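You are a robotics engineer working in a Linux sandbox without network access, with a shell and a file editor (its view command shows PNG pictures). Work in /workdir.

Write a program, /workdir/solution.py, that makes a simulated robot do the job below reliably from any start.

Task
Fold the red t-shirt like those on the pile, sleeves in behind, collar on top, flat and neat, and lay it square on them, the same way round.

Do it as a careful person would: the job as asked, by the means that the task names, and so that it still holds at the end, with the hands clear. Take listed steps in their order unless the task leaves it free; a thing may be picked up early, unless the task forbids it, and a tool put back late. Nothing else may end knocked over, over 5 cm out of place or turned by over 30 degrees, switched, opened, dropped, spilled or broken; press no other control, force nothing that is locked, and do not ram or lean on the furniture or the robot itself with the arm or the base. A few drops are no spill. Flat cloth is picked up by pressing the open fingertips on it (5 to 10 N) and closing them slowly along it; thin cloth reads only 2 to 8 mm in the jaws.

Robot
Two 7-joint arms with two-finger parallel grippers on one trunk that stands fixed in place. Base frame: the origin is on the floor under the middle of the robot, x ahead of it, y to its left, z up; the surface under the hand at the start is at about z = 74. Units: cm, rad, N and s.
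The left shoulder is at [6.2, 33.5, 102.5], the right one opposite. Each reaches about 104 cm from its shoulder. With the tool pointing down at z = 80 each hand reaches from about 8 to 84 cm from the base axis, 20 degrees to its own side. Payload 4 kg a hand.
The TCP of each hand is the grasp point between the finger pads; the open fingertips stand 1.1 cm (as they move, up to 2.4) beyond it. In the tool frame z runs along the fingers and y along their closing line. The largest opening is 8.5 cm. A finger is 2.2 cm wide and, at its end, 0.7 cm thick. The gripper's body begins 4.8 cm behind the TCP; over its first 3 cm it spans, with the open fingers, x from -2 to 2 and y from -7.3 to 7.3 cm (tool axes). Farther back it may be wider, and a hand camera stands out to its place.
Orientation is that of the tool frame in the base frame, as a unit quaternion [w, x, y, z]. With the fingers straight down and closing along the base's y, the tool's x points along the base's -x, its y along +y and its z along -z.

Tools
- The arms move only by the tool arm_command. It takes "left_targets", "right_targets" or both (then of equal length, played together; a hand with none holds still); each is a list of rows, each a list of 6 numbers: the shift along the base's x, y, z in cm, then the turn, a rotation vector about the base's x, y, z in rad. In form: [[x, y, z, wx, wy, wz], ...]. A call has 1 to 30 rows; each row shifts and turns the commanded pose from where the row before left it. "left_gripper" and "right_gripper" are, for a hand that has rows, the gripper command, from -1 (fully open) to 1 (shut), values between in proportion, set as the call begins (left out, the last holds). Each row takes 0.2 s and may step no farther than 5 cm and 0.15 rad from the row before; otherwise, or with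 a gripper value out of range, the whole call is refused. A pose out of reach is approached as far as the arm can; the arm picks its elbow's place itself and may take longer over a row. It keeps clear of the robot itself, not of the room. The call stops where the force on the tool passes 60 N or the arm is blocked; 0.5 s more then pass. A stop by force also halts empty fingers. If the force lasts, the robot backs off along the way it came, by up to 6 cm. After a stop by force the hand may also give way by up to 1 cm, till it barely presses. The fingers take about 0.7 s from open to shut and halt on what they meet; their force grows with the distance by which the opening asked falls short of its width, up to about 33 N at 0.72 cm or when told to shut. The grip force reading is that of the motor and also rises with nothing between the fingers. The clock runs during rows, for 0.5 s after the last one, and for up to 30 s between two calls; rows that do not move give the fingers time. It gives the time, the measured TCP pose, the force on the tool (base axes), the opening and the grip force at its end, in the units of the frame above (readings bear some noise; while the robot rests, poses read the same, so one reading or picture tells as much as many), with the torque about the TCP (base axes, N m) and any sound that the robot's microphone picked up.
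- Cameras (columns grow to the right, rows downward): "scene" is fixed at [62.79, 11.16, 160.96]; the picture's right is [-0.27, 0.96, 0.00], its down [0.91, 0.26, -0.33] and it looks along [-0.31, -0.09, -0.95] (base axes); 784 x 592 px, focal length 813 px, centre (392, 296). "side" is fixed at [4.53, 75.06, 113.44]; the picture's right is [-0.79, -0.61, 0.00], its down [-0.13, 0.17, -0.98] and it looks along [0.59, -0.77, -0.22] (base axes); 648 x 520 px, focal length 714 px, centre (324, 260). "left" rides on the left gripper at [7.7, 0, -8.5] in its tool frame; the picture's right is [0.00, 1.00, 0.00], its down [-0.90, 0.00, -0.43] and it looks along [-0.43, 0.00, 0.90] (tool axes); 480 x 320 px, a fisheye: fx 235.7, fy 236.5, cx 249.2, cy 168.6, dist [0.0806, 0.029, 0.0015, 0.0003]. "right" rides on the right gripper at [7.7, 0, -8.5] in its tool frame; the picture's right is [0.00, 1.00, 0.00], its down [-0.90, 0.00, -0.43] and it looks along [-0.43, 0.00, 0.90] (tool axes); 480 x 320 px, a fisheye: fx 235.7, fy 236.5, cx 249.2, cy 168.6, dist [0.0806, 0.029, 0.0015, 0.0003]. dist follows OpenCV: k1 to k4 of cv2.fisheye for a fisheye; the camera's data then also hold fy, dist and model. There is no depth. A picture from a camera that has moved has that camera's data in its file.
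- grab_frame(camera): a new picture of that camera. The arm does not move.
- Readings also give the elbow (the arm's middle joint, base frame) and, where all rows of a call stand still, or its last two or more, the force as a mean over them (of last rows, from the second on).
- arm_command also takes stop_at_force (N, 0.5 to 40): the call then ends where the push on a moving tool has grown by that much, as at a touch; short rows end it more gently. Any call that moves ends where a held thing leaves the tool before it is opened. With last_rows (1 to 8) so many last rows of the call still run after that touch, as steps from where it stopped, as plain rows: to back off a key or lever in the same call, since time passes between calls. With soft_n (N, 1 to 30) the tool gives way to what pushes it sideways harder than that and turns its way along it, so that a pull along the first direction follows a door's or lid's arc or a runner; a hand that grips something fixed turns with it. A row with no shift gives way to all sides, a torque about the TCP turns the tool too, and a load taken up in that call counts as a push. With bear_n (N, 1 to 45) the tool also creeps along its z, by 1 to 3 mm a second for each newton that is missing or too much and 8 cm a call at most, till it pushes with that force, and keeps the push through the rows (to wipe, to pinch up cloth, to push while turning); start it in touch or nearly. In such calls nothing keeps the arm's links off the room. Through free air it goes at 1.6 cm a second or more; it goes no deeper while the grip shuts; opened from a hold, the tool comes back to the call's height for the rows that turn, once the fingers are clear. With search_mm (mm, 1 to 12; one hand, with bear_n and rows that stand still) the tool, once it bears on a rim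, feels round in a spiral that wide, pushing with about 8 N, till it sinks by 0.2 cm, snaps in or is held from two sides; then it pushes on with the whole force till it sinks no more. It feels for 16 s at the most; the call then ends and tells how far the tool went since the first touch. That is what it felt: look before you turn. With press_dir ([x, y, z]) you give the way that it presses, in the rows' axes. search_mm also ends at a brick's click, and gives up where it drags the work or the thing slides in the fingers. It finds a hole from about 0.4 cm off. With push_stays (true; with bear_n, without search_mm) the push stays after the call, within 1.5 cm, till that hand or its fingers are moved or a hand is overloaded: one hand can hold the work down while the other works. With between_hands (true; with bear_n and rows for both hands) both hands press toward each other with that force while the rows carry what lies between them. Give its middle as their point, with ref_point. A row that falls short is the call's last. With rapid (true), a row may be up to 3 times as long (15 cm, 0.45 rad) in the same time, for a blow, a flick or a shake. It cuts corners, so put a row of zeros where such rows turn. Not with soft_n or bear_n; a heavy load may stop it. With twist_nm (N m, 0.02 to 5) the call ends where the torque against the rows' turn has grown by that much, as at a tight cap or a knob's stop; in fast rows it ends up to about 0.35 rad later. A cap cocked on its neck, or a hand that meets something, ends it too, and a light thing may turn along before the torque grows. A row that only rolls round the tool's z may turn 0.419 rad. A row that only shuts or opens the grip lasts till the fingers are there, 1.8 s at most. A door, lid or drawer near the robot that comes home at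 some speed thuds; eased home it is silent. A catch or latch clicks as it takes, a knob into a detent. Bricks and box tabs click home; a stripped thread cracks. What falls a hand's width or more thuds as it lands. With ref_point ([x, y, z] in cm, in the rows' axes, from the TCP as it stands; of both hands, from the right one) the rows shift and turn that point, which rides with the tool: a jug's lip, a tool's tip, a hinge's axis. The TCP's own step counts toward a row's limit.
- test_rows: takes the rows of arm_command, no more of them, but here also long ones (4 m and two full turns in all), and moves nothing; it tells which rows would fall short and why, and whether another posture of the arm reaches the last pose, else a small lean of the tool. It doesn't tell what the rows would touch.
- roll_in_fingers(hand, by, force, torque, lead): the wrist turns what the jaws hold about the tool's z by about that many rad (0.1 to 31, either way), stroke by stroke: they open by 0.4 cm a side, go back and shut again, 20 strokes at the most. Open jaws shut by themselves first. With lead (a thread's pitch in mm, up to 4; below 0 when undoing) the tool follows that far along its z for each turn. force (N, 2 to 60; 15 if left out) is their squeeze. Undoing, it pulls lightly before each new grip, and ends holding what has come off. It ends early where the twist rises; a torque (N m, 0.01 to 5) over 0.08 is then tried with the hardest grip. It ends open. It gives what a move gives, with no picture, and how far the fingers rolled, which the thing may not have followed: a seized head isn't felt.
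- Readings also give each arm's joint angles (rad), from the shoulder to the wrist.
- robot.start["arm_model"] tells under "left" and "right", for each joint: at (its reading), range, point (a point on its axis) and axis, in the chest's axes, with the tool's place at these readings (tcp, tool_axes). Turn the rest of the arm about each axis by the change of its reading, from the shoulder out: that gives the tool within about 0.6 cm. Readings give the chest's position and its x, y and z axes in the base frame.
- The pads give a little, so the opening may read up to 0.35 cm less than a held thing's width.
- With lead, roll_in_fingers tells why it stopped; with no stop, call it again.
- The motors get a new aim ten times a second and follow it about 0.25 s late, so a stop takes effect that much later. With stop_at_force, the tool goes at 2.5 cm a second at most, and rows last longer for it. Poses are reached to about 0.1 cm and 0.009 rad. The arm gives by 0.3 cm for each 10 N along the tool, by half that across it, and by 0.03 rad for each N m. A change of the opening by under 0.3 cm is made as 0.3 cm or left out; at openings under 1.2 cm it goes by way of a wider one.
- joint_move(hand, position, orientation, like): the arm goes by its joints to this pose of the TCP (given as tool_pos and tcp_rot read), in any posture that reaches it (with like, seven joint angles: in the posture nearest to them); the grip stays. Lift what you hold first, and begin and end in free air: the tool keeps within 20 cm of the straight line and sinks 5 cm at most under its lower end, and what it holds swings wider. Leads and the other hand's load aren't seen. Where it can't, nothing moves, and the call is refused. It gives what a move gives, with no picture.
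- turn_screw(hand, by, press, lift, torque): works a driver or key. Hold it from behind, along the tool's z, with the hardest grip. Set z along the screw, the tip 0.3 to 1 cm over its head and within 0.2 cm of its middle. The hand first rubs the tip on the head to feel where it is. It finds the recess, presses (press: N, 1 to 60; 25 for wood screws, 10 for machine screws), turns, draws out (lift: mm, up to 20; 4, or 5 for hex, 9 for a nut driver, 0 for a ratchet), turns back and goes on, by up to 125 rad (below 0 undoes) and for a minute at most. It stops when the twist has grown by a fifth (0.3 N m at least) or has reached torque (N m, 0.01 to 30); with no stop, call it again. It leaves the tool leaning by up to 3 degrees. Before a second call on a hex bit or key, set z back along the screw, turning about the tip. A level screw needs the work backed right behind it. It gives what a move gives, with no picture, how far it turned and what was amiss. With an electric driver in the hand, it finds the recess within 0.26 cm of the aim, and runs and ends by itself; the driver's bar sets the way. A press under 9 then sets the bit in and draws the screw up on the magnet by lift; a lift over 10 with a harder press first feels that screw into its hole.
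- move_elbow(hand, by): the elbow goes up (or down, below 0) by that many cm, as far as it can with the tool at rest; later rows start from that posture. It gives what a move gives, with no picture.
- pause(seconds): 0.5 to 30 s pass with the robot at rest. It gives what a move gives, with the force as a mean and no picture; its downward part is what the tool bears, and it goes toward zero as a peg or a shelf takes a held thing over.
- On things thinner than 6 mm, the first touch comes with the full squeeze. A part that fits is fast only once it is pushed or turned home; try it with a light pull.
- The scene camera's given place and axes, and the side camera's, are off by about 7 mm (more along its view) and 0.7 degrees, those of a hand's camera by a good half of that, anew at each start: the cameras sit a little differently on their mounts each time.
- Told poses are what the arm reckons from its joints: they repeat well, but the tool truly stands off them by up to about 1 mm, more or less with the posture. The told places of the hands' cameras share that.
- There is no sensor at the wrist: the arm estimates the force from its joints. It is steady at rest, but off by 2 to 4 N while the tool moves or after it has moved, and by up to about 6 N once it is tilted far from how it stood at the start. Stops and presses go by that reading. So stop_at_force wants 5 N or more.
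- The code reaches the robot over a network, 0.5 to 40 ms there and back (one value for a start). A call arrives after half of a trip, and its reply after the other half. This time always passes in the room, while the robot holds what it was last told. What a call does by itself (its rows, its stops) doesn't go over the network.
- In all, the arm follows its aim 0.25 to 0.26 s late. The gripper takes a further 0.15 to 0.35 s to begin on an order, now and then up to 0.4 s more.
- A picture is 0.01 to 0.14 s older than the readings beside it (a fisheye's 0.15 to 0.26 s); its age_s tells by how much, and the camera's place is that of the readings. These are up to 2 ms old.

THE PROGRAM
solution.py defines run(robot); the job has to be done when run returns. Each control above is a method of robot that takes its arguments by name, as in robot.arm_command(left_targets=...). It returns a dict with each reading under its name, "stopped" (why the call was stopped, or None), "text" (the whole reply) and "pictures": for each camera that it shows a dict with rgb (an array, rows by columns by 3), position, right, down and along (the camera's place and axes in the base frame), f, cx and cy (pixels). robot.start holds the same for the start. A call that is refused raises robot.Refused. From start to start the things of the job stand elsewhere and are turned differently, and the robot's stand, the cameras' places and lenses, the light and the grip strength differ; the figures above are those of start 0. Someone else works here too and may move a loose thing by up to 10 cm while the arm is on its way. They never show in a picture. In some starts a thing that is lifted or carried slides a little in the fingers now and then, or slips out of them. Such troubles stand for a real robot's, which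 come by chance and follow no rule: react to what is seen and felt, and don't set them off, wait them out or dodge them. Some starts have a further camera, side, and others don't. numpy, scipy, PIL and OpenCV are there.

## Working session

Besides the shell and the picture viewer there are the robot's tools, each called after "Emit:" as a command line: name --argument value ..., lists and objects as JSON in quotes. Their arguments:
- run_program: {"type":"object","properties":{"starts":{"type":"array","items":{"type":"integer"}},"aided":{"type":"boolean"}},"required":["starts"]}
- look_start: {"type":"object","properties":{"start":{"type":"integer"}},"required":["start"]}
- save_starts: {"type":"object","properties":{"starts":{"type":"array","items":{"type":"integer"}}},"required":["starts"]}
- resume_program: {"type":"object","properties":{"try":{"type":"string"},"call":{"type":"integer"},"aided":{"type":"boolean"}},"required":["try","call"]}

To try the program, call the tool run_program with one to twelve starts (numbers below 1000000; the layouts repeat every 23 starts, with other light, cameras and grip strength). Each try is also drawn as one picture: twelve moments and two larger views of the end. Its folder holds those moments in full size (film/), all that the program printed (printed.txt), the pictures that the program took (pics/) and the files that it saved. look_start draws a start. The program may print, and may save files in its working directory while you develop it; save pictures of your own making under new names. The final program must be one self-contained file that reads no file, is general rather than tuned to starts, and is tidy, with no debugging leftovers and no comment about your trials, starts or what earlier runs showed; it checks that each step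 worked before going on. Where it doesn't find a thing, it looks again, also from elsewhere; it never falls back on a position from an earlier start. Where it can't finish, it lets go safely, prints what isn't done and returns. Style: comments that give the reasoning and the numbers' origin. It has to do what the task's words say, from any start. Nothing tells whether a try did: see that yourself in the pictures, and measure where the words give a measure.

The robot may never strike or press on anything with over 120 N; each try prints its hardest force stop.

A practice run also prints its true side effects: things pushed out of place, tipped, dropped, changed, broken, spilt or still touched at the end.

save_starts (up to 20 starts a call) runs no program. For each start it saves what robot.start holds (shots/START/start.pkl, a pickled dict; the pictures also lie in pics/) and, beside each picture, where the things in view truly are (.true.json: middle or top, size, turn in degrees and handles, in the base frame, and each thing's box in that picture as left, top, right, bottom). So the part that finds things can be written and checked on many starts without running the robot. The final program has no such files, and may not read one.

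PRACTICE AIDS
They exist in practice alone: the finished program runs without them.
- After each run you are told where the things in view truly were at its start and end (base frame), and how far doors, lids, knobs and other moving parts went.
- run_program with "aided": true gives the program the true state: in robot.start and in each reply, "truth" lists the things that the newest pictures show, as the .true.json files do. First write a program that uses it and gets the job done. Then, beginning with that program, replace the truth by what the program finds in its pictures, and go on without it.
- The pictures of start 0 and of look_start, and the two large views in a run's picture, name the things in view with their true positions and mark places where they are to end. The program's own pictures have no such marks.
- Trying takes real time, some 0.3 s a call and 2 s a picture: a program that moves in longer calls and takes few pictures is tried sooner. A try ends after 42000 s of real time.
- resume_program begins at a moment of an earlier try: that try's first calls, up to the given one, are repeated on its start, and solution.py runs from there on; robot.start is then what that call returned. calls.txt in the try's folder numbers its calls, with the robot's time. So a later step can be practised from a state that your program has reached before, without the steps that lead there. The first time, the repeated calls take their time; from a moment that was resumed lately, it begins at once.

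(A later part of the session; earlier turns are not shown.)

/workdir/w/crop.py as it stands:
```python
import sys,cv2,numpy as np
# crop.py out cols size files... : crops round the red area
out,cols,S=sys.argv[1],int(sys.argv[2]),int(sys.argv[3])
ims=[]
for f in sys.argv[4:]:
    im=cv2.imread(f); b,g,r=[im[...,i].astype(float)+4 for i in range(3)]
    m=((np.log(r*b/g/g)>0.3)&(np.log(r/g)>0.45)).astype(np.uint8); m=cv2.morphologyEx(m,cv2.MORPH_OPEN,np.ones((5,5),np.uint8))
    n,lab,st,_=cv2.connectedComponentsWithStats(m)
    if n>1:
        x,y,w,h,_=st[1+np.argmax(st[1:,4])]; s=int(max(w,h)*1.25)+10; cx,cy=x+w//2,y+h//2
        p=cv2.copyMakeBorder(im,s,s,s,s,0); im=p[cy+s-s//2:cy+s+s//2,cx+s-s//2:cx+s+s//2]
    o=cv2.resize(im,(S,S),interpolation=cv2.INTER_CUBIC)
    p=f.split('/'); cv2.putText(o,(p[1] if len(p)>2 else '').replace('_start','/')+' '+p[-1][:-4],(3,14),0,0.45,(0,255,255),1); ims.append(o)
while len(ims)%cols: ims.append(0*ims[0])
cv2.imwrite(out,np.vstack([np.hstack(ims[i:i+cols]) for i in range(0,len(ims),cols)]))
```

```bash
cd /workdir; python3 w/crop.py w/s.png 4 380 runs/021_start92/d39_*.png runs/021_start92/d40*.jpg runs/021_start92/d41*.jpg runs/021_start92/d42*.png runs/021_start92/d43* runs/021_start92/d44* runs/021_start92/d45* runs/021_start92/d46* runs/021_start92/d47* runs/021_start92/d48* runs/021_start92/d49* runs/021_start92/d50*; grep -n -A22 '## lay_on_pile' runs/021_start92/log.txt | cut -c1-330 | head -40
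```

```text
167:## lay_on_pile t 255.7 real 5245
168-pinch left [49.85, 31.4] 5.65 right [63.84, 21.22] 2.51
169-  t=260.1 dt=4.4 rows=14 real=12  L [49.43,31.59,86.27] F[-1.7,0.2,0.3] w=4.05 g=0.2 J[-0.4,0.5,-0.3,2.0,-0.1,0.5,-0.8] E[23,40,140] R [64.6,20.17,86.49] F[0.8,-1.5,-0.8] w=3.95 g=0.0 J[0.4,1.2,-0.9,0.7,0.5,1.0,0.2] E[44,-20,116]
170-  t=261.5 dt=1.4 rows=4 real=28  L [49.3,31.61,76.75] F[-5.3,2.2,9.8] w=4.12 g=2.3 J[-0.3,0.7,-0.3,2.1,-0.0,0.2,-0.8] E[31,41,135] R [64.85,20.31,76.97] F[-0.6,-2.8,3.9] w=4.0 g=0.3 J[0.4,1.4,-0.9,0.5,0.6,1.1,0.2] E[44,-17,109]
171-  t=263.0 dt=1.5 rows=5 real=78  L [50.2,31.09,76.65] F[-3.1,0.5,15.5] w=0.35 g=44.7 J[-0.3,0.7,-0.3,2.1,-0.0,0.1,-0.8] E[31,41,135] R [64.21,20.85,76.81] F[0.2,-0.9,5.5] w=0.35 g=44.8 J[0.4,1.4,-0.9,0.6,0.6,1.0,0.2] E[44,-17,110]
172-   got (0.35, 44.7, 0.28) (0.35, 44.8, 0.47)
173-  t=265.9 dt=2.9 rows=7 real=103  L [45.31,24.65,97.52] F[-0.7,1.2,-0.1] w=0.35 g=44.8 J[0.5,0.2,0.2,1.9,0.0,0.9,-1.2] E[14,30,144] R [59.55,14.12,97.44] F[-0.2,-2.1,-1.5] w=0.35 g=45.0 J[0.1,1.0,-1.0,1.2,0.5,0.8,0.1] E[40,-31,127]
174-   led TRUTH c[[55.4, 31.1, 74.9], [59.6, 27.5, 75.3], [62.3, 21.1, 76.0], [55.8, 20.4, 74.9]] n[60.5, 30.9, 74.2] open 0.29 top 78.0
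175-  t=269.1 dt=3.2 rows=12 real=95  L [51.83,-10.27,97.57] F[-2.0,1.3,0.5] w=0.33 g=44.4 J[0.6,0.6,-0.1,1.3,-0.0,0.9,-0.6] E[26,20,137] R [50.59,-27.79,97.43] F[-1.7,-0.2,-1.0] w=0.35 g=44.6 J[-0.7,0.4,-0.9,1.9,0.3,0.7,-0.4] E[16,-43,142]
176-   led TRUTH c[[47.9, 28.2, 92.6], [49.6, 30.5, 74.6], [60.2, 18.0, 83.8], [49.2, 22.9, 80.4]] n[57.3, 23.5, 89.6] open 0.2 top 96.8
177-  t=271.4 dt=2.3 rows=7 real=82  L [63.25,-11.44,81.66] F[-1.1,1.8,-0.1] w=0.33 g=44.8 J[0.5,1.0,-0.1,1.1,-0.0,0.8,-0.5] E[37,16,125] R [61.41,-29.05,81.51] F[0.7,-2.6,1.1] w=0.35 g=44.9 J[-0.2,0.7,-0.2,2.1,0.5,-0.2,-0.5] E[32,-40,135]
178-   led TRUTH c[[56.5, -12.8, 93.4], [55.8, -7.7, 74.9], [52.3, -27.8, 83.3], [52.2, -13.7, 80.0]] n[55.0, -25.4, 85.8] open 0.18 top 97.0
179-  t=272.8 dt=1.4 rows=1 real=43  L [63.23,-11.45,81.66] F[-1.0,1.6,-0.3] w=3.05 g=0.1 J[0.5,1.0,-0.1,1.1,-0.0,0.8,-0.5] E[37,16,125] R [61.4,-29.05,81.51] F[0.9,-2.4,0.7] w=2.95 g=0.0 J[-0.2,0.7,-0.2,2.1,0.5,-0.2,-0.5] E[32,-40,135]
180-  t=274.5 dt=1.7 rows=5 real=38  L [63.34,-9.53,92.72] F[-1.3,1.4,0.3] w=3.05 g=0.0 J[0.5,0.9,-0.1,1.0,-0.0,1.0,-0.5] E[34,18,130] R [61.1,-31.02,92.56] F[0.9,-2.2,-0.2] w=2.95 g=0.1 J[-0.6,0.5,-0.7,2.0,0.5,0.2,-0.5] E[23,-46,139]
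181-## check_result t 274.5 real 5743
182-  t=278.6 dt=4.1 rows=14 real=10  L [49.27,45.18,98.24] F[-2.1,3.1,-0.7] w=3.05 g=0.0 J[-0.3,0.4,-0.0,1.6,0.0,1.2,0.3] E[21,38,141] R [59.71,-30.84,110.12] F[0.2,-0.3,-0.1] w=2.95 g=0.0 J[-0.5,0.8,-1.3,0.9,0.7,1.8,1.2] E[33,-47,132]
183-  t=279.9 dt=1.3 rows=3 real=3  L [49.26,45.2,98.24] F[-2.0,3.3,-0.8] w=3.05 g=0.1 J[-0.3,0.4,-0.0,1.6,0.0,1.2,0.3] E[21,38,141] R [59.29,-25.48,110.15] F[-0.4,-1.8,-1.0] w=2.95 g=0.0 J[-0.4,0.8,-1.3,0.9,0.6,1.8,1.1] E[33,-46,132]
184-  t=284.7 dt=4.8 rows=21 real=15  L [49.24,45.17,98.28] F[-1.4,1.4,-0.1] w=3.05 g=0.0 J[-0.3,0.4,-0.0,1.6,0.0,1.2,0.3] E[21,38,141] R [54.52,-10.24,110.23] F[-1.0,-1.9,0.4] w=2.95 g=0.1 J[0.3,0.6,-0.5,0.9,0.4,1.7,-1.8] E[29,-27,137]
185-  t=286.7 dt=2.0 rows=3 real=5  L [49.17,45.25,98.25] F[-2.8,1.2,-1.1] w=3.05 g=0.1 J[-0.3,0.4,-0.0,1.6,0.0,1.2,0.3] E[21,38,142] R [56.74,-15.22,110.17] F[-1.1,-0.3,0.4] w=2.95 g=0.0 J[0.2,0.6,-0.6,0.9,0.5,1.7,-1.8] E[30,-29,137]
186-MISHAP the folded shirt is not square
187-## put_down t 286.7 real 5782
188-  t=288.6 dt=1.9 rows=4 real=7  L [49.14,45.22,110.28] F[-1.7,1.5,1.0] w=3.73 g=0.1 J[-0.3,0.3,-0.0,1.3,0.0,1.5,0.3] E[18,37,142] R [56.39,-15.34,122.17] F[-1.0,-0.6,-2.0] w=3.67 g=0.1 J[0.2,0.5,-0.5,0.7,0.5,1.8,-1.7] E[26,-29,139]
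189-  t=289.7 dt=1.1 rows=3 real=4  L [49.2,45.32,98.24] F[-2.8,1.0,-0.7] w=3.73 g=0.1 J[-0.3,0.4,-0.0,1.6,0.0,1.2,0.3] E[21,38,142]
```

View /workdir/w/s.png

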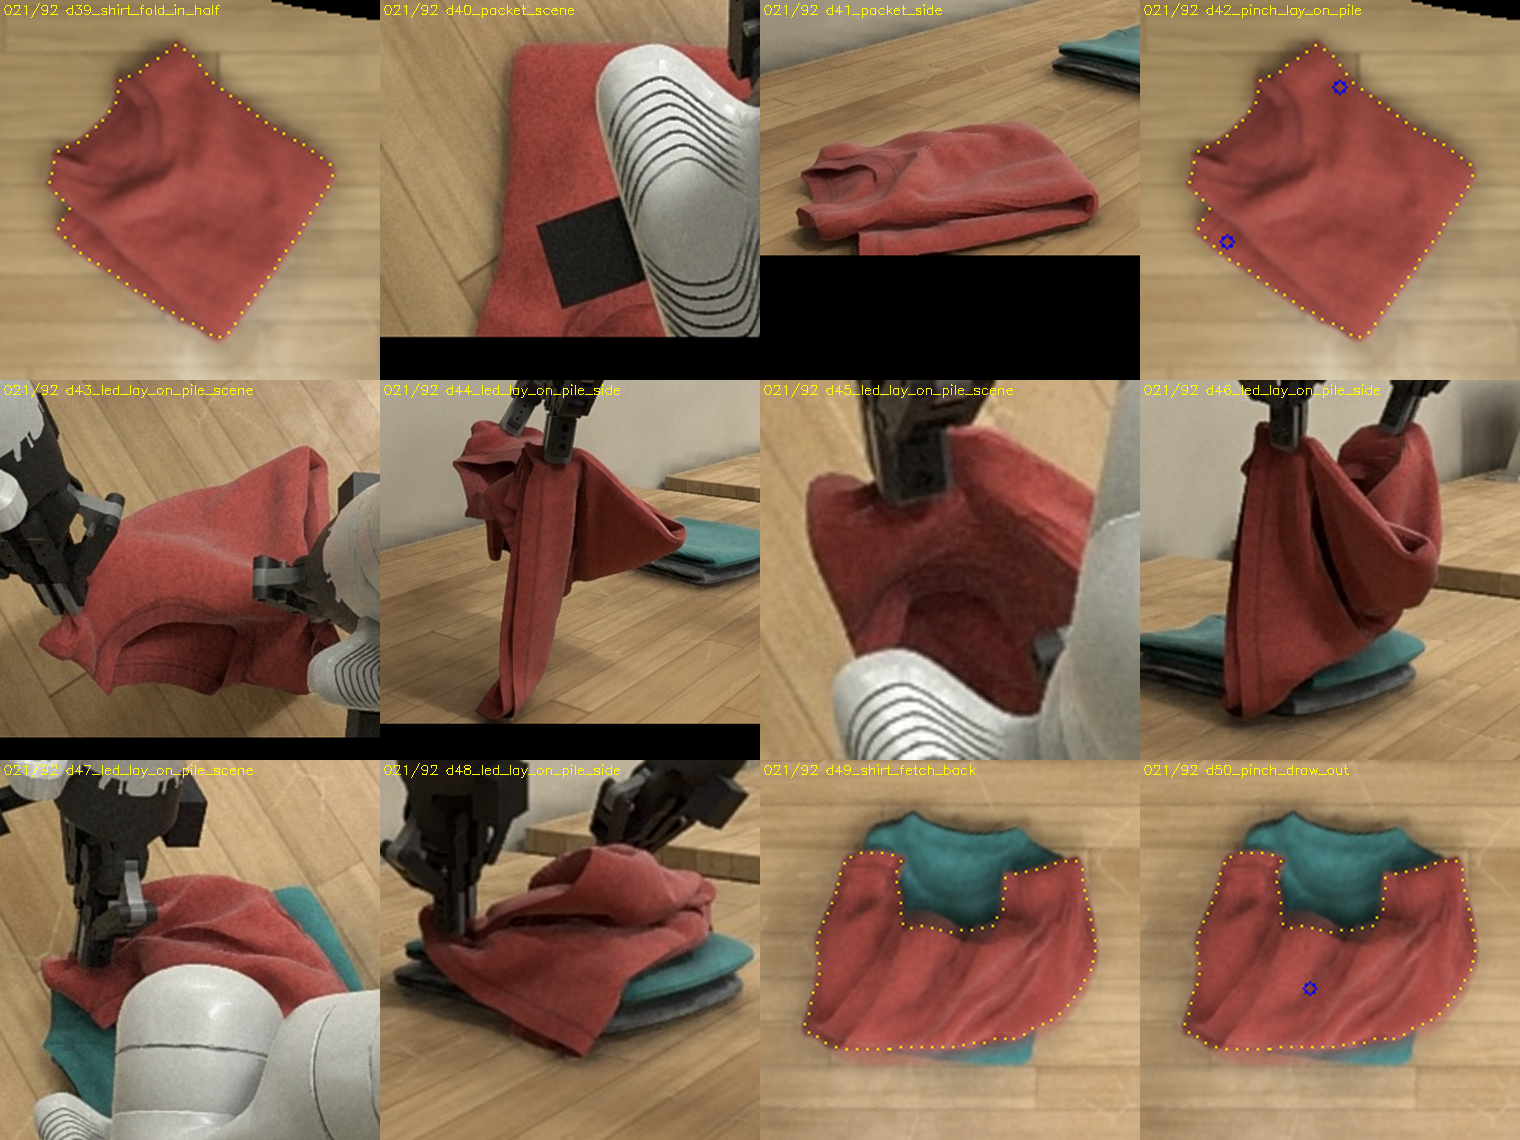

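```bash
cd /workdir; for n in 99 100 107 128 95; do ls runs/021_start$n | grep -E 'fold_in_half|packet|lay_on_pile|fetch_back|result' | tr '\n' ' '; echo; echo; done
```

```text
d03_shirt_fetch_back.png d100_led_fold_in_half_side.jpg d101_led_fold_in_half_scene.jpg d102_led_fold_in_half_side.jpg d104_shirt_fold_in_half.png d105_packet_scene.jpg d106_packet_side.jpg d107_pinch_lay_on_pile.png d108_led_lay_on_pile_scene.jpg d109_led_lay_on_pile_side.jpg d110_led_lay_on_pile_scene.jpg d111_led_lay_on_pile_side.jpg d112_led_lay_on_pile_scene.jpg d113_led_lay_on_pile_side.jpg d42_pinch_fold_in_half.png d43_led_fold_in_half_scene.jpg d44_led_fold_in_half_side.jpg d45_led_fold_in_half_scene.jpg d46_led_fold_in_half_side.jpg d48_shirt_fold_in_half.png d49_packet_scene.jpg d50_packet_side.jpg d51_pinch_lay_on_pile.png d52_led_lay_on_pile_scene.jpg d53_led_lay_on_pile_side.jpg d54_led_lay_on_pile_scene.jpg d55_led_lay_on_pile_side.jpg d56_led_lay_on_pile_scene.jpg d57_led_lay_on_pile_side.jpg d58_shirt_fetch_back.png d98_pinch_fold_in_half.png d99_led_fold_in_half_scene.jpg 

d03_shirt_fetch_back.png d100_packet_scene.jpg d101_packet_side.jpg d102_pinch_lay_on_pile.png d103_led_lay_on_pile_scene.jpg d104_led_lay_on_pile_side.jpg d105_led_lay_on_pile_scene.jpg d106_led_lay_on_pile_side.jpg d107_led_lay_on_pile_scene.jpg d108_led_lay_on_pile_side.jpg d24_shirt_fetch_back.png d25_pinch_fetch_back.png d53_pinch_fold_in_half.png d54_led_fold_in_half_scene.jpg d55_led_fold_in_half_side.jpg d56_led_fold_in_half_scene.jpg d57_led_fold_in_half_side.jpg d59_shirt_fold_in_half.png d60_shirt_fetch_back.png d93_pinch_fold_in_half.png d94_led_fold_in_half_scene.jpg d95_led_fold_in_half_side.jpg d96_led_fold_in_half_scene.jpg d97_led_fold_in_half_side.jpg d99_shirt_fold_in_half.png 

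d03_shirt_fetch_back.png d115_pinch_fold_in_half.png d30_shirt_fetch_back.png d63_pinch_fold_in_half.png d64_led_fold_in_half_scene.jpg d65_led_fold_in_half_side.jpg d66_led_fold_in_half_scene.jpg d67_led_fold_in_half_side.jpg d69_shirt_fold_in_half.png d70_packet_scene.jpg d71_packet_side.jpg d72_pinch_lay_on_pile.png d73_led_lay_on_pile_scene.jpg d74_led_lay_on_pile_side.jpg d75_led_lay_on_pile_scene.jpg d76_led_lay_on_pile_side.jpg d77_led_lay_on_pile_scene.jpg d78_led_lay_on_pile_side.jpg d79_shirt_fetch_back.png 

d03_shirt_fetch_back.png d20_shirt_fetch_back.png d21_pinch_fetch_back.png d47_pinch_fold_in_half.png d48_led_fold_in_half_scene.jpg d49_led_fold_in_half_side.jpg d50_led_fold_in_half_scene.jpg d51_led_fold_in_half_side.jpg d53_shirt_fold_in_half.png d54_shirt_fetch_back.png 

d03_shirt_fetch_back.png d06_shirt_fetch_back.png d21_shirt_fetch_back.png d46_pinch_fold_in_half.png d47_led_fold_in_half_scene.jpg d48_led_fold_in_half_side.jpg d49_led_fold_in_half_scene.jpg d50_led_fold_in_half_side.jpg d52_shirt_fold_in_half.png 
```

```bash
cd /workdir; R=runs/021_start; python3 w/crop.py w/s.png 6 300 ${R}99/d42_* ${R}99/d48_* ${R}99/d50_* ${R}99/d53_* ${R}99/d57_* ${R}99/d58_* \
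 ${R}100/d53_* ${R}100/d55_* ${R}100/d56_* ${R}100/d57_* ${R}100/d59_* ${R}100/d60_* \
 ${R}100/d93_* ${R}100/d99_* ${R}100/d101_* ${R}100/d104_* ${R}100/d108_* ${R}100/film/11* \
 ${R}107/d63_* ${R}107/d69_* ${R}107/d71_* ${R}107/d74_* ${R}107/d78_* ${R}107/d79_* \
 ${R}128/d47_* ${R}128/d49_* ${R}128/d51_* ${R}128/d53_* ${R}95/d46_* ${R}95/d52_*
```

```text
(no output)
```

View /workdir/w/s.png

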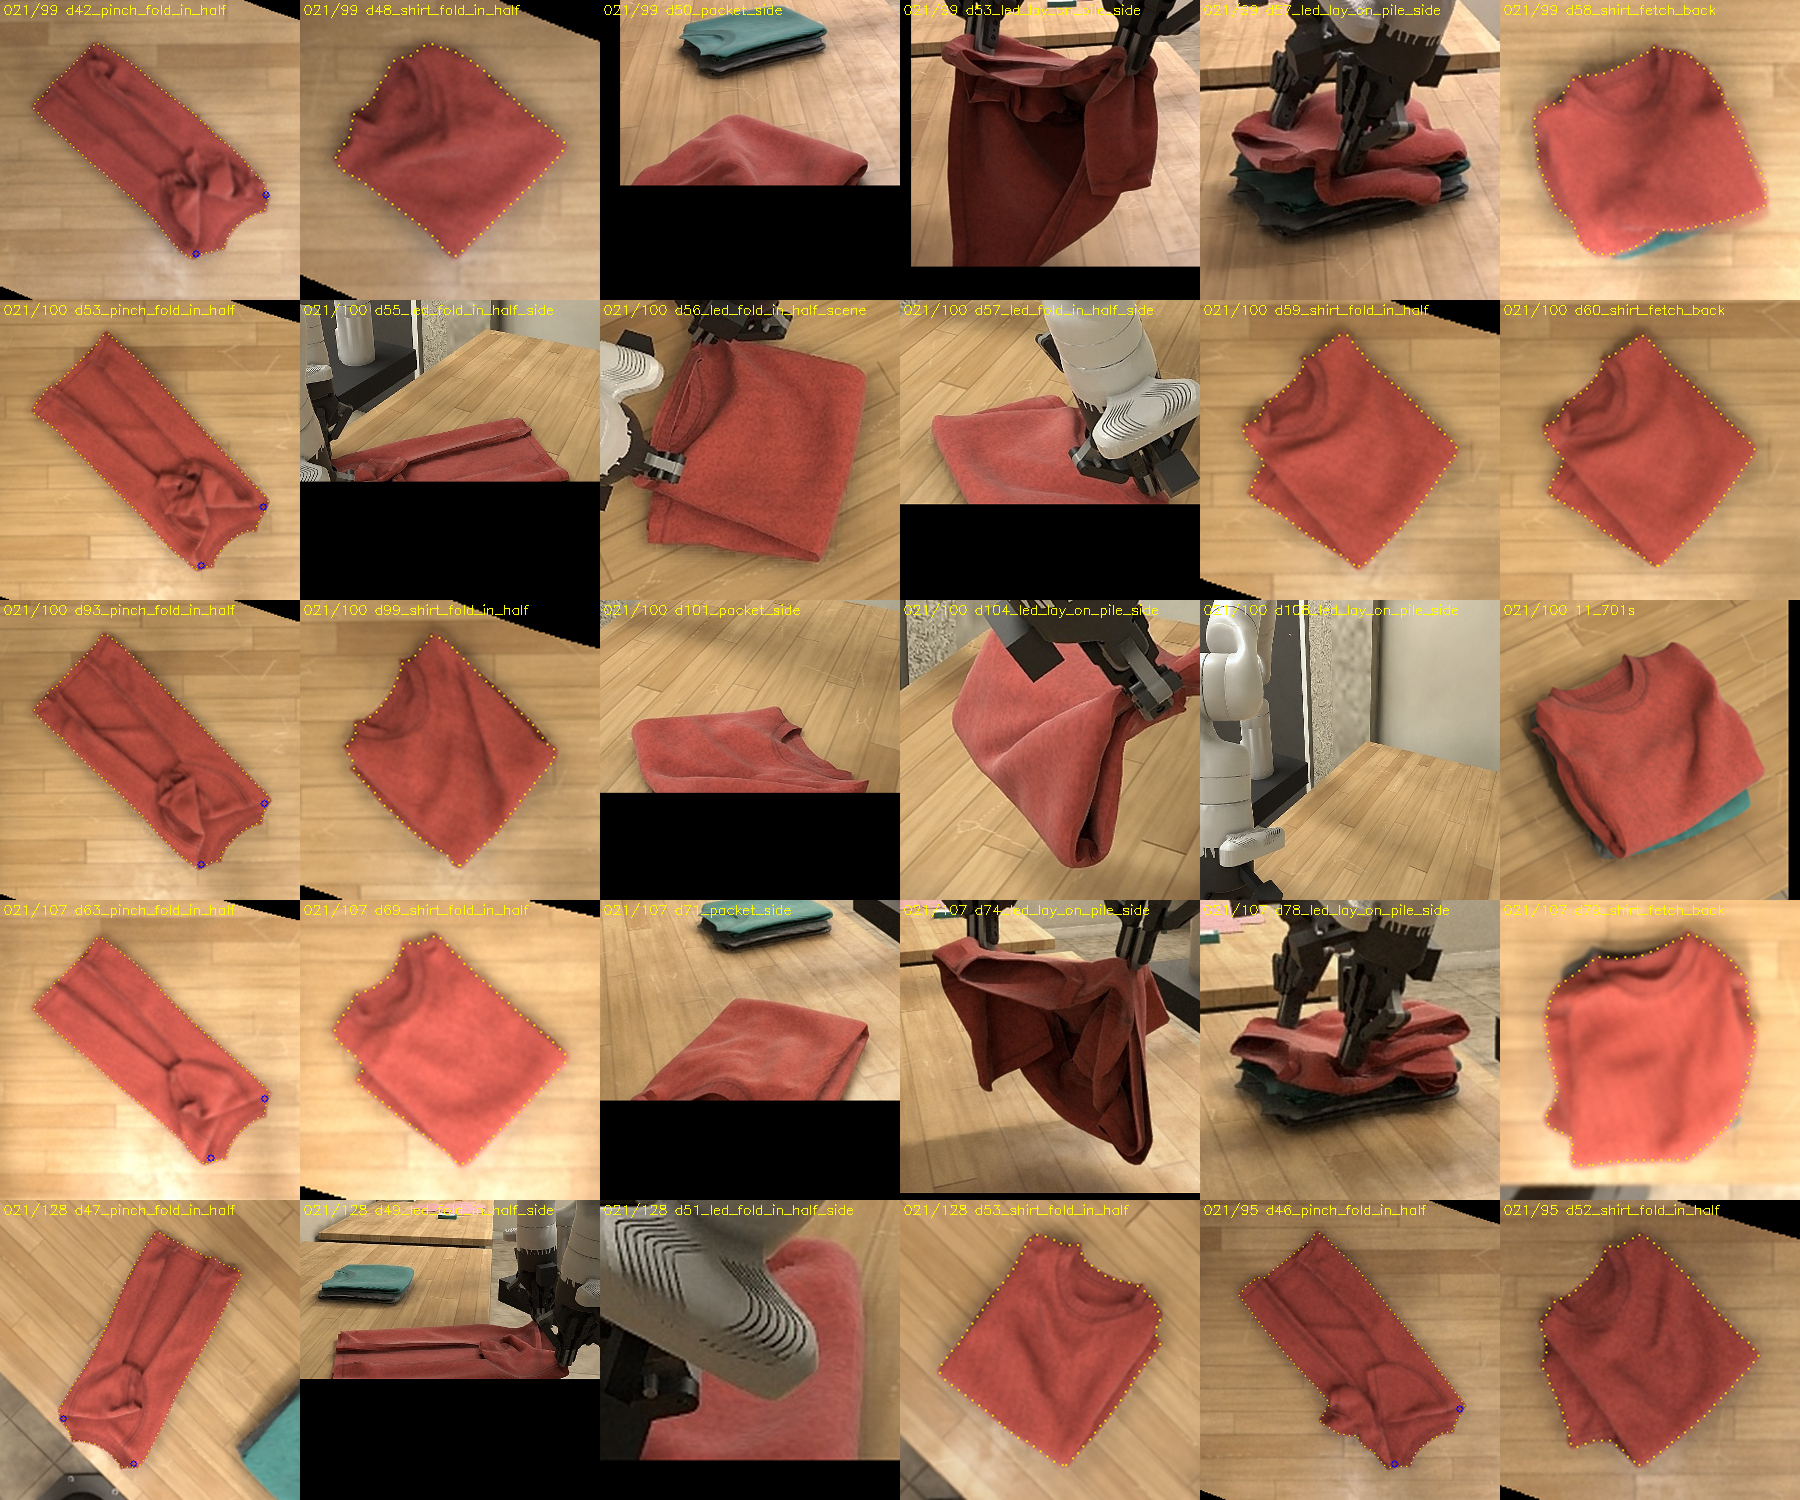

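```bash
cd /workdir; cat > w/h1.py <<'E'
import re,glob,sys,numpy as np,json
def T(l):
    m=re.search(r'TRUTH c(\[\[.*?\]\]) n(\[.*?\]) open (\S+) top (\S+)',l)
    return (np.array(json.loads(m[1])),np.array(json.loads(m[2])),float(m[4])) if m else None
def own(p,x):
    d=np.asarray(x)[...,:2]-p[:2]; c,s=np.cos(p[2]),np.sin(p[2]); return np.stack([d@[c,s],d@[-s,c]],-1)
np.set_printoptions(precision=1,suppress=True,linewidth=200)
for f in sorted(sum([glob.glob('runs/%s_start*/log.txt'%b) for b in sys.argv[1:]],[])):
    L=open(f).read().split('\n')
    for i,l in enumerate(L):
        if l.startswith('## fold_in_half'):
            pl=[x for x in L[:i] if '= place' in x][-1]; p=np.array(json.loads(re.search(r'place (\[.*?\])',pl)[1])); t0=T(pl)
            rest=L[i+1:]; j=next((k for k,x in enumerate(rest) if x.startswith('## ')),len(rest)); seg=rest[:j]
            pull=[x for x in seg if x.startswith('choice')]; sh=[x for x in seg if x.startswith('shirt area')]; pin=[x for x in seg if x.startswith('pinch')]
            if not sh or not t0: continue
            t1=T(sh[-1]); led=[T(x) for x in seg if x.startswith('   led')]
            g=re.findall(r'\[(.*?)\]',pin[-1]); g=own(p,np.array([json.loads('['+x+']') for x in g]))
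            a=own(p,t0[0]); b=own(p,t1[0]); n0=own(p,t0[1]); n1=own(p,t1[1])
            pk=[x for x in seg if '= packet' in x]
            res=[x for x in rest[j:j+60] if '= result' in x or ('MISHAP' in x)]
            got=[x for x in seg if 'got' in x]
            print(f.split('/')[1][:3],f.split('/')[1][9:].ljust(3),'th%5.2f'%p[2],'pull',pull[0].split()[1].ljust(2),'v0',a[:,1],'n%.1f'%n0[1],'grip',g[:,1],'| v1',b[:,1],'n%.1f'%n1[1],'u1',b[:,0], re.search(r'size \S+ \S+',pk[0])[0] if pk else '', ('top %s'%T(res[0])[2] if res and T(res[0]) else 'BAD' if res else ''))
E
python3 w/h1.py 019 020 021
```

```text
Traceback (most recent call last):
  File "/workdir/w/h1.py", line 22, in <module>
    print(f.split('/')[1][:3],f.split('/')[1][9:].ljust(3),'th%5.2f'%p[2],'pull',pull[0].split()[1].ljust(2),'v0',a[:,1],'n%.1f'%n0[1],'grip',g[:,1],'| v1',b[:,1],'n%.1f'%n1[1],'u1',b[:,0], re.search(r'size \S+ \S+',pk[0])[0] if pk else '', ('top %s'%T(res[0])[2] if res and T(res[0]) else 'BAD' if res else ''))
                                                                                 ~~~~^^^
IndexError: list index out of range
```

```bash
cd /workdir; sed -i "s/pull\[0\].split()\[1\].ljust(2)/(pull[0].split()[1] if pull else '-').ljust(2)/" w/h1.py; python3 w/h1.py 019 020 021; tail -5 runs/021_start97/log.txt | cut -c1-200; grep -h '"red"' runs/021_start97/log.txt | cut -c1-1500
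```

```text
019 47  th-1.09 pull -  v0 [ 5.  -3.5  1.3 -2.5] n-0.2 grip [ 8.2 -7.2] | v1 [ 3.9 -2.6  3.3 -2.3] n-8.0 u1 [18.5 20.5 16.2 18.5] size 20.65 20.27 top 85.1
019 48  th 0.43 pull -  v0 [ 4.8 -4.6  5.6  1.1] n-0.7 grip [ 8.  -7.5] | v1 [ 6.  -3.2  6.9  3.2] n3.0 u1 [21.  21.8 16.9 17.4] size 23.14 21.15 top 82.0
019 49  th 0.52 pull -  v0 [ 2.8 -0.7  7.2 -4. ] n0.1 grip [ 6.9 -6.8] | v1 [ 3.4 -0.   6.9 -5.9] n0.6 u1 [20.3 20.6 17.4 17.1] size 23.33 17.25 top 81.9
019 58  th-0.54 pull -  v0 [ 2.  -2.   4.8 -2.2] n0.2 grip [ 7.3 -7. ] | v1 [ 2.4 -2.5  2.6 -2.2] n-0.2 u1 [21.2 21.2 13.8 13.8] size 22.36 18.65 top 81.7
019 59  th 1.16 pull -  v0 [ 2.3 -2.1  8.2  0.6] n1.0 grip [ 7.6 -4.6] | v1 [ 2.1 -2.   6.7  0.2] n0.9 u1 [19.9 21.4 13.2 16.2] size 23.11 17.09 top 83.0
019 65  th-1.22 pull -  v0 [ 2.  -2.5  3.7 -4.1] n-0.6 grip [ 7.4 -6.9] | v1 [ 3.3 -1.2  1.9 -6.2] n-0.1 u1 [22.5 22.4 14.6 18.1] size 21.87 19.03 top 84.9
019 68  th 0.73 pull -  v0 [ 5.3 -4.7  5.6 -4. ] n-0.4 grip [ 7.5 -7.3] | v1 [ 4.8 -3.1  6.5 -1.8] n1.4 u1 [20.9 21.9 18.2 16.3] size 23.28 19.96 BAD
020 70  th 0.72 pull 20 v0 [ 4.3 -2.3  0.8 -2.5] n0.1 grip [ 7.4 -7.4] | v1 [ 4.6 -1.8  1.7  0.2] n0.9 u1 [ 1.5  1.3 -4.1 -6.1] size 22.7 18.26 top 81.8
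020 71  th 0.76 pull 16 v0 [ 3.7 -1.8  7.2 -1.4] n-0.5 grip [ 7.4 -7.4] | v1 [ 1.3 -5.7  6.7 -0.7] n-0.5 u1 [ 6.4  4.7  1.1 -4.6] size 23.09 20.45 top 83.0
020 73  th 0.73 pull 16 v0 [ 4.1 -3.6  1.7 -3.6] n0.3 grip [ 7.8 -7.9] | v1 [ 3.3 -4.8  1.6 -3.2] n0.7 u1 [5.7 5.9 1.6 0.6] size 23.05 19.64 top 81.9
020 78  th 0.73 pull 16 v0 [ 3.9 -3.4  6.3  3. ] n0.2 grip [ 7.4 -7. ] | v1 [ 2.4 -3.5  5.9  3.3] n1.8 u1 [ 7.4  7.4  2.  -1.6] size 21.89 18.61 top 81.8
020 79  th 0.63 pull 0  v0 [ 4.8 -3.4  6.2  3.3] n-0.4 grip [ 7.9 -7.5] | v1 [ 4.7 -3.9  6.2  3.5] n-0.1 u1 [22.2 23.  16.3 13.1] size 21.51 19.61 
020 79  th 0.69 pull 4  v0 [ 4.5 -3.8  4.3 -3. ] n-1.5 grip [ 6.  -6.5] | v1 [ 5.2 -3.8  1.7 -2.6] n-8.4 u1 [15.  12.9 11.   7.8] size 19.05 26.46 top 81.6
020 83  th 0.93 pull 20 v0 [ 3.1 -3.8 -0.1 -3. ] n0.8 grip [ 7.3 -8. ] | v1 [ 2.4 -4.2 -0.7 -2.9] n1.7 u1 [ 2.5  2.  -6.4 -6.5] size 21.96 18.4 top 82.2
020 85  th 0.68 pull 0  v0 [ 5.1 -4.8  6.5  4.1] n-0.3 grip [ 7.7 -7.2] | v1 [ 5.3 -3.9  6.5  5. ] n0.1 u1 [21.6 22.7 16.6 14.6] size 22.14 19.79 top 81.9
020 91  th 0.70 pull 16 v0 [ 3.8 -2.3  5.9 -2.9] n-0.2 grip [ 7.6 -7.5] | v1 [ 3.3 -2.1  6.3 -1.8] n-0.0 u1 [ 7.4  7.3  2.1 -0.4] size 20.74 18.37 top 81.6
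021 100 th 0.77 pull 12 v0 [ 5.7 -3.5 -0.7  3.1] n1.4 grip [ 7.6 -7.5] | v1 [ 8.6 -1.5 -0.6  2.2] n1.0 u1 [8.3 9.  2.7 1.7]  
021 100 th 0.78 pull 12 v0 [ 5.3 -4.   3.4  2.6] n0.2 grip [ 7.8 -7.6] | v1 [ 4.2 -4.9  1.9  3.3] n0.0 u1 [ 9.2  9.4  7.7 -1.2] size 22.83 20.17 BAD
021 104 th-0.64 pull 8  v0 [ 5.8 -3.8 -3.7 -1.1] n0.3 grip [ 7.3 -7.8] | v1 [ 5.6 -4.9 -3.4 -1.1] n1.1 u1 [14.1 13.1  8.5  5.4] size 21.6 19.96 
021 104 th-0.64 pull 8  v0 [ 3.3 -5.  -6.8 -4. ] n0.1 grip [ 7.8 -8.1] | v1 [ 4.1 -4.3 -6.8 -3.2] n-0.4 u1 [13.6 12.6  8.1  6.6] size 22.4 19.63 top 82.2
021 105 th-0.42 pull 16 v0 [ 2.4 -2.6  0.4 -1.2] n-0.6 grip [ 7.7 -7.3] | v1 [ 1.7 -2.8  0.9 -1.9] n-1.6 u1 [ 5.9  6.3  0.3 -2.4] size 22.48 17.82 top 81.6
021 107 th 0.83 pull 12 v0 [ 3.  -3.7  2.3 -3.5] n0.3 grip [ 7.2 -7.2] | v1 [ 4.7 -2.1  5.6 -3. ] n-0.5 u1 [8.1 8.3 5.3 4.7] size 23.21 19.12 BAD
021 128 th-0.48 pull 16 v0 [ 3.4 -3.9  6.2 -2.7] n-1.0 grip [ 8.1 -7.8] | v1 [ 3.6 -4.2  5.9 -3.4] n-1.0 u1 [6.  5.2 1.8 1.9]  BAD
021 134 th 0.72 pull 20 v0 [ 4.9 -3.5 -0.1 -1.6] n0.7 grip [ 8.7 -8.2] | v1 [ 4.6 -2.9 -0.2 -1.8] n1.2 u1 [ 1.4  1.1 -4.3 -4.2] size 21.91 19.44 top 81.6
021 92  th 0.90 pull 12 v0 [ 2.9 -2.6 -6.2 -1.8] n1.4 grip [ 7.7 -7.8] | v1 [ 5.4 -0.2 -6.2 -1.6] n1.3 u1 [9.3 9.1 5.8 1.2] size 22.03 20.43 BAD
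021 95  th 0.70 pull 12 v0 [ 5.2 -2.8  4.5 12.7] n0.6 grip [ 7.6 -7.9] | v1 [ 6.8 -1.4  4.3 14.6] n0.4 u1 [ 8.8  9.   5.6 -0.8]  
021 97  th 0.85 pull 12 v0 [ 3.9 -4.5  4.3 -4.2] n-0.2 grip [ 6.7 -7.5] | v1 [ 4.9 -4.6  4.1 -4.2] n0.4 u1 [10.1 10.3  3.   4.2] size 22.78 19.41 top 81.7
021 98  th 0.79 pull 12 v0 [ 4.1 -3.6  4.4 -3.5] n-1.1 grip [ 7.6 -7.6] | v1 [ 4.  -3.9  4.6 -3.3] n-0.9 u1 [9.  9.8 3.1 2.7] size 22.97 19.84 top 81.8
021 99  th 0.84 pull 16 v0 [ 3.8 -5.4 -5.1  2.1] n-0.4 grip [ 8.7 -7.6] | v1 [ 2.5 -4.6 -4.  -0.8] n0.4 u1 [ 5.9  3.9 -6.2  1.3] size 22.4 20.01 BAD
021 99  th 0.71 pull 12 v0 [ 5.  -2.   3.8  1.8] n0.4 grip [ 7.4 -7.5] | v1 [ 4.5 -1.8  4.8  2.4] n0.6 u1 [10.7  9.8  6.1  1.8] size 22.76 18.79 
  t=292.7 dt=1.1 rows=3 real=3  L [49.34,45.27,98.54] F[-0.8,0.2,0.9] w=3.73 g=0.0 J[-0.3,0.4,-0.0,1.6,0.0,1.2,0.3] E[21,38,141]
  t=295.8 dt=3.1 rows=9 real=6  R [49.19,-45.52,98.26] F[0.7,-1.0,-0.2] w=3.76 g=0.1 J[-0.8,0.5,-0.8,1.6,0.4,1.2,-0.1] E[20,-48,139]
  t=296.5 dt=0.7 rows=1 real=2  L [49.34,45.26,98.55] F[-0.3,0.8,1.1] w=3.73 g=0.1 J[-0.3,0.4,-0.0,1.6,0.0,1.2,0.3] E[21,38,141]
  t=298.0 dt=1.5 rows=1 real=4  R [49.18,-45.51,98.16] F[-0.6,-0.5,0.8] w=3.76 g=0.0 J[-0.8,0.5,-0.8,1.6,0.4,1.2,-0.1] E[20,-48,139]
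END real 5727
{"red": {"name": "red t-shirt", "centre": [51.2, -26.2, 79.5], "corners": [[39.1, -29.9, 79.1], [56.1, -39.5, 79.0], [64.8, -24.3, 79.8], [47.7, -13.5, 80.3]], "top_z": 81.7, "own_corners": [[61.0, -25.6, 78.3], [56.2, -34.9, 78.9], [54.2, -23.6, 78.7], [50.7, -31.4, 79.4]], "lies_open": 0.29, "neck": [61.0, -31.6, 78.4]}, "teal": {"name": "folded teal t-shirt", "centre": [51.6, -26.6, 77.1], "size": [18.9, 22.9, 2.1], "yaw": -116.0, "tilt": 0, "foot_top_z": [76.1, 78.2]}, "grey": {"name": "folded grey t-shirt", "centre": [52.5, -26.1, 75.0], "size": [18.9, 22.9, 2.1], "yaw": -119.0, "tilt": 0, "foot_top_z": [73.8, 76.2]}}
```

```bash
cd /workdir; cat > w/h2.py <<'E'
exec(open('w/h1.py').read().split('for f in sorted')[0])
for f in sorted(sum([glob.glob('runs/%s_start*/log.txt'%b) for b in sys.argv[1:]],[])):
    L=open(f).read().split('\n')
    for i,l in enumerate(L):
        if l.startswith('## fold_in_half'):
            pl=[x for x in L[:i] if '= place' in x][-1]; p=np.array(json.loads(re.search(r'place (\[.*?\])',pl)[1])); t0=T(pl)
            rest=L[i+1:]; j=next((k for k,x in enumerate(rest) if x.startswith('## ')),len(rest)); seg=rest[:j]
            pull=[x for x in seg if x.startswith('choice')]; sh=[x for x in seg if x.startswith('shirt area')]
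            if not sh or not t0: continue
            t1=T(sh[-1]); led=[T(x) for x in seg if x.startswith('   led')]
            H=lambda t:own(p,t[0][:2]).mean(0); N=lambda t:own(p,t[1])
            got=[x for x in seg if 'got' in x][-1]
            nxt=rest[j:j+40]; g2=[x for x in nxt if 'got' in x and 'lay_on' in nxt[0]]
            res=[x for x in rest[j:j+60] if '= result' in x or ('MISHAP' in x)]
            print(f.split('/')[1][:3],f.split('/')[1][9:].ljust(3),'pull',(pull[0].split()[1] if pull else '-').ljust(2),'hem0',H(t0),'dpull',H(led[-1])-H(t0),'dfold',H(t1)-H(led[-1]),'neck',N(t0)[1].round(1),N(led[-1])[1].round(1),N(t1)[1].round(1),'rel %.1f'%((N(t1)-N(t0))[1]-(H(t1)-H(t0))[1]),re.findall(r'\((.*?), (.*?),',got),re.findall(r'\((.*?),',g2[0]) if g2 else '', ('top %s'%T(res[0])[2] if res and T(res[0]) else 'BAD' if res else ''))
E
python3 w/h2.py 020 021 | tr -d "'"
```

```text
020 70  pull 20 hem0 [20.8  1. ] dpull [-21.1   0.1] dfold [1.7 0.2] neck 0.1 0.3 0.9 rel 0.4 [(0.39, 22.8), (0.39, 22.7)] [0.43, 0.59] top 81.8
020 71  pull 16 hem0 [20.8  0.9] dpull [-17.4  -3.3] dfold [2.2 0.1] neck -0.5 -0.3 -0.5 rel 3.2 [(0.19, 22.6), (0.32, 22.8)] [0.7, 0.9] top 83.0
020 73  pull 16 hem0 [20.5  0.3] dpull [-17.1  -1.6] dfold [2.3 0.6] neck 0.3 -0.1 0.7 rel 1.4 [(0.2, 33.7), (0.32, 33.3)] [0.56, 0.48] top 81.9
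020 78  pull 16 hem0 [20.6  0.2] dpull [-16.   -1.2] dfold [2.8 0.5] neck 0.2 0.6 1.8 rel 2.3 [(0.22, 40.2), (0.48, 26.4)] [0.44, 0.44] top 81.8
020 79  pull 0  hem0 [20.6  0.7] dpull [0. 0.] dfold [ 2.  -0.3] neck -0.4 -0.4 -0.1 rel 0.6 [(0.35, 26.1), (0.32, 26.4)]  
020 79  pull 4  hem0 [16.9  0.4] dpull [-3.7  0.4] dfold [ 0.7 -0.1] neck -1.5 -1.7 -8.4 rel -7.2 [(0.32, 25.7), (0.27, 25.6)] [0.73, 0.73] top 81.6
020 83  pull 20 hem0 [20.8 -0.4] dpull [-19.6  -0.4] dfold [ 1.1 -0.1] neck 0.8 1.3 1.7 rel 1.4 [(0.27, 27.6), (0.27, 27.8)] [1.01, 0.57] top 82.2
020 85  pull 0  hem0 [21.1  0.2] dpull [0. 0.] dfold [1.  0.5] neck -0.3 -0.3 0.1 rel -0.1 [(0.31, 29.0), (0.27, 28.8)] [0.43, 0.51] top 81.9
020 91  pull 16 hem0 [21.2  0.7] dpull [-16.1  -0.2] dfold [2.2 0. ] neck -0.2 0.1 -0.0 rel 0.3 [(0.29, 31.0), (0.29, 31.0)] [0.43, 0.6] top 81.6
021 100 pull 12 hem0 [20.5  1.1] dpull [-14.2   2.7] dfold [ 2.3 -0.2] neck 1.4 1.6 1.0 rel -2.9 [(0.39, 39.6), (0.31, 40.1)]  
021 100 pull 12 hem0 [21.1  0.6] dpull [-12.9  -0.8] dfold [ 1.1 -0.2] neck 0.2 0.2 0.0 rel 0.9 [(0.16, 40.2), (0.16, 40.0)] [0.51, 0.59] BAD
021 104 pull 8  hem0 [21.2  1. ] dpull [-9.1 -0.6] dfold [1.5 0. ] neck 0.3 1.2 1.1 rel 1.4 [(0.29, 31.5), (0.17, 32.0)]  
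021 104 pull 8  hem0 [21.  -0.9] dpull [-9.6  0.6] dfold [1.6 0.2] neck 0.1 0.8 -0.4 rel -1.2 [(0.29, 31.8), (0.19, 31.9)] [0.53, 0.65] top 82.2
021 105 pull 16 hem0 [20.8 -0.1] dpull [-17.3  -0.3] dfold [ 2.6 -0.1] neck -0.6 -0.8 -1.6 rel -0.5 [(0.25, 33.0), (0.32, 32.9)] [0.51, 0.61] top 81.6
021 107 pull 12 hem0 [21.  -0.3] dpull [-14.4   1.7] dfold [ 1.6 -0.1] neck 0.3 -0.2 -0.5 rel -2.4 [(0.64, 8.1), (0.36, 42.9)] [0.48, 0.32] BAD
021 128 pull 16 hem0 [20.9 -0.2] dpull [-17.7  -0.1] dfold [ 2.4 -0. ] neck -1.0 -1.0 -1.0 rel 0.1 [(0.31, 37.4), (0.25, 37.4)]  BAD
021 134 pull 20 hem0 [20.4  0.7] dpull [-21.2   0. ] dfold [2.  0.1] neck 0.7 1.4 1.2 rel 0.3 [(0.35, 20.6), (0.32, 20.3)] [0.77, 0.51] top 81.6
021 92  pull 12 hem0 [20.6  0.1] dpull [-13.1   2.2] dfold [1.6 0.3] neck 1.4 1.6 1.3 rel -2.6 [(0.4, 12.3), (0.28, 44.9)] [0.35, 0.35] BAD
021 95  pull 12 hem0 [21.1  1.2] dpull [-13.8   1.6] dfold [ 1.6 -0.1] neck 0.6 0.5 0.4 rel -1.6 [(0.28, 23.7), (0.4, 23.6)]  
021 97  pull 12 hem0 [21.1 -0.3] dpull [-12.9   1. ] dfold [ 1.9 -0.6] neck -0.2 -0.2 0.4 rel 0.2 [(0.23, 25.8), (0.4, 26.1)] [0.79, 0.65] top 81.7
021 98  pull 12 hem0 [20.8  0.2] dpull [-13.3  -0.5] dfold [1.9 0.3] neck -1.1 -1.5 -0.9 rel 0.4 [(0.19, 28.1), (0.35, 27.3)] [0.59, 0.73] top 81.8
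021 99  pull 16 hem0 [19.6 -0.8] dpull [-16.8  -0.8] dfold [2.2 0.5] neck -0.4 0.1 0.4 rel 1.1 [(0.36, 41.0), (0.27, 9.4)] [0.39, 0.51] BAD
021 99  pull 12 hem0 [20.4  1.5] dpull [-13.2  -0.1] dfold [ 3.1 -0.1] neck 0.4 0.5 0.6 rel 0.2 [(0.24, 40.5), (0.45, 41.2)] [0.57, 0.48] 
```

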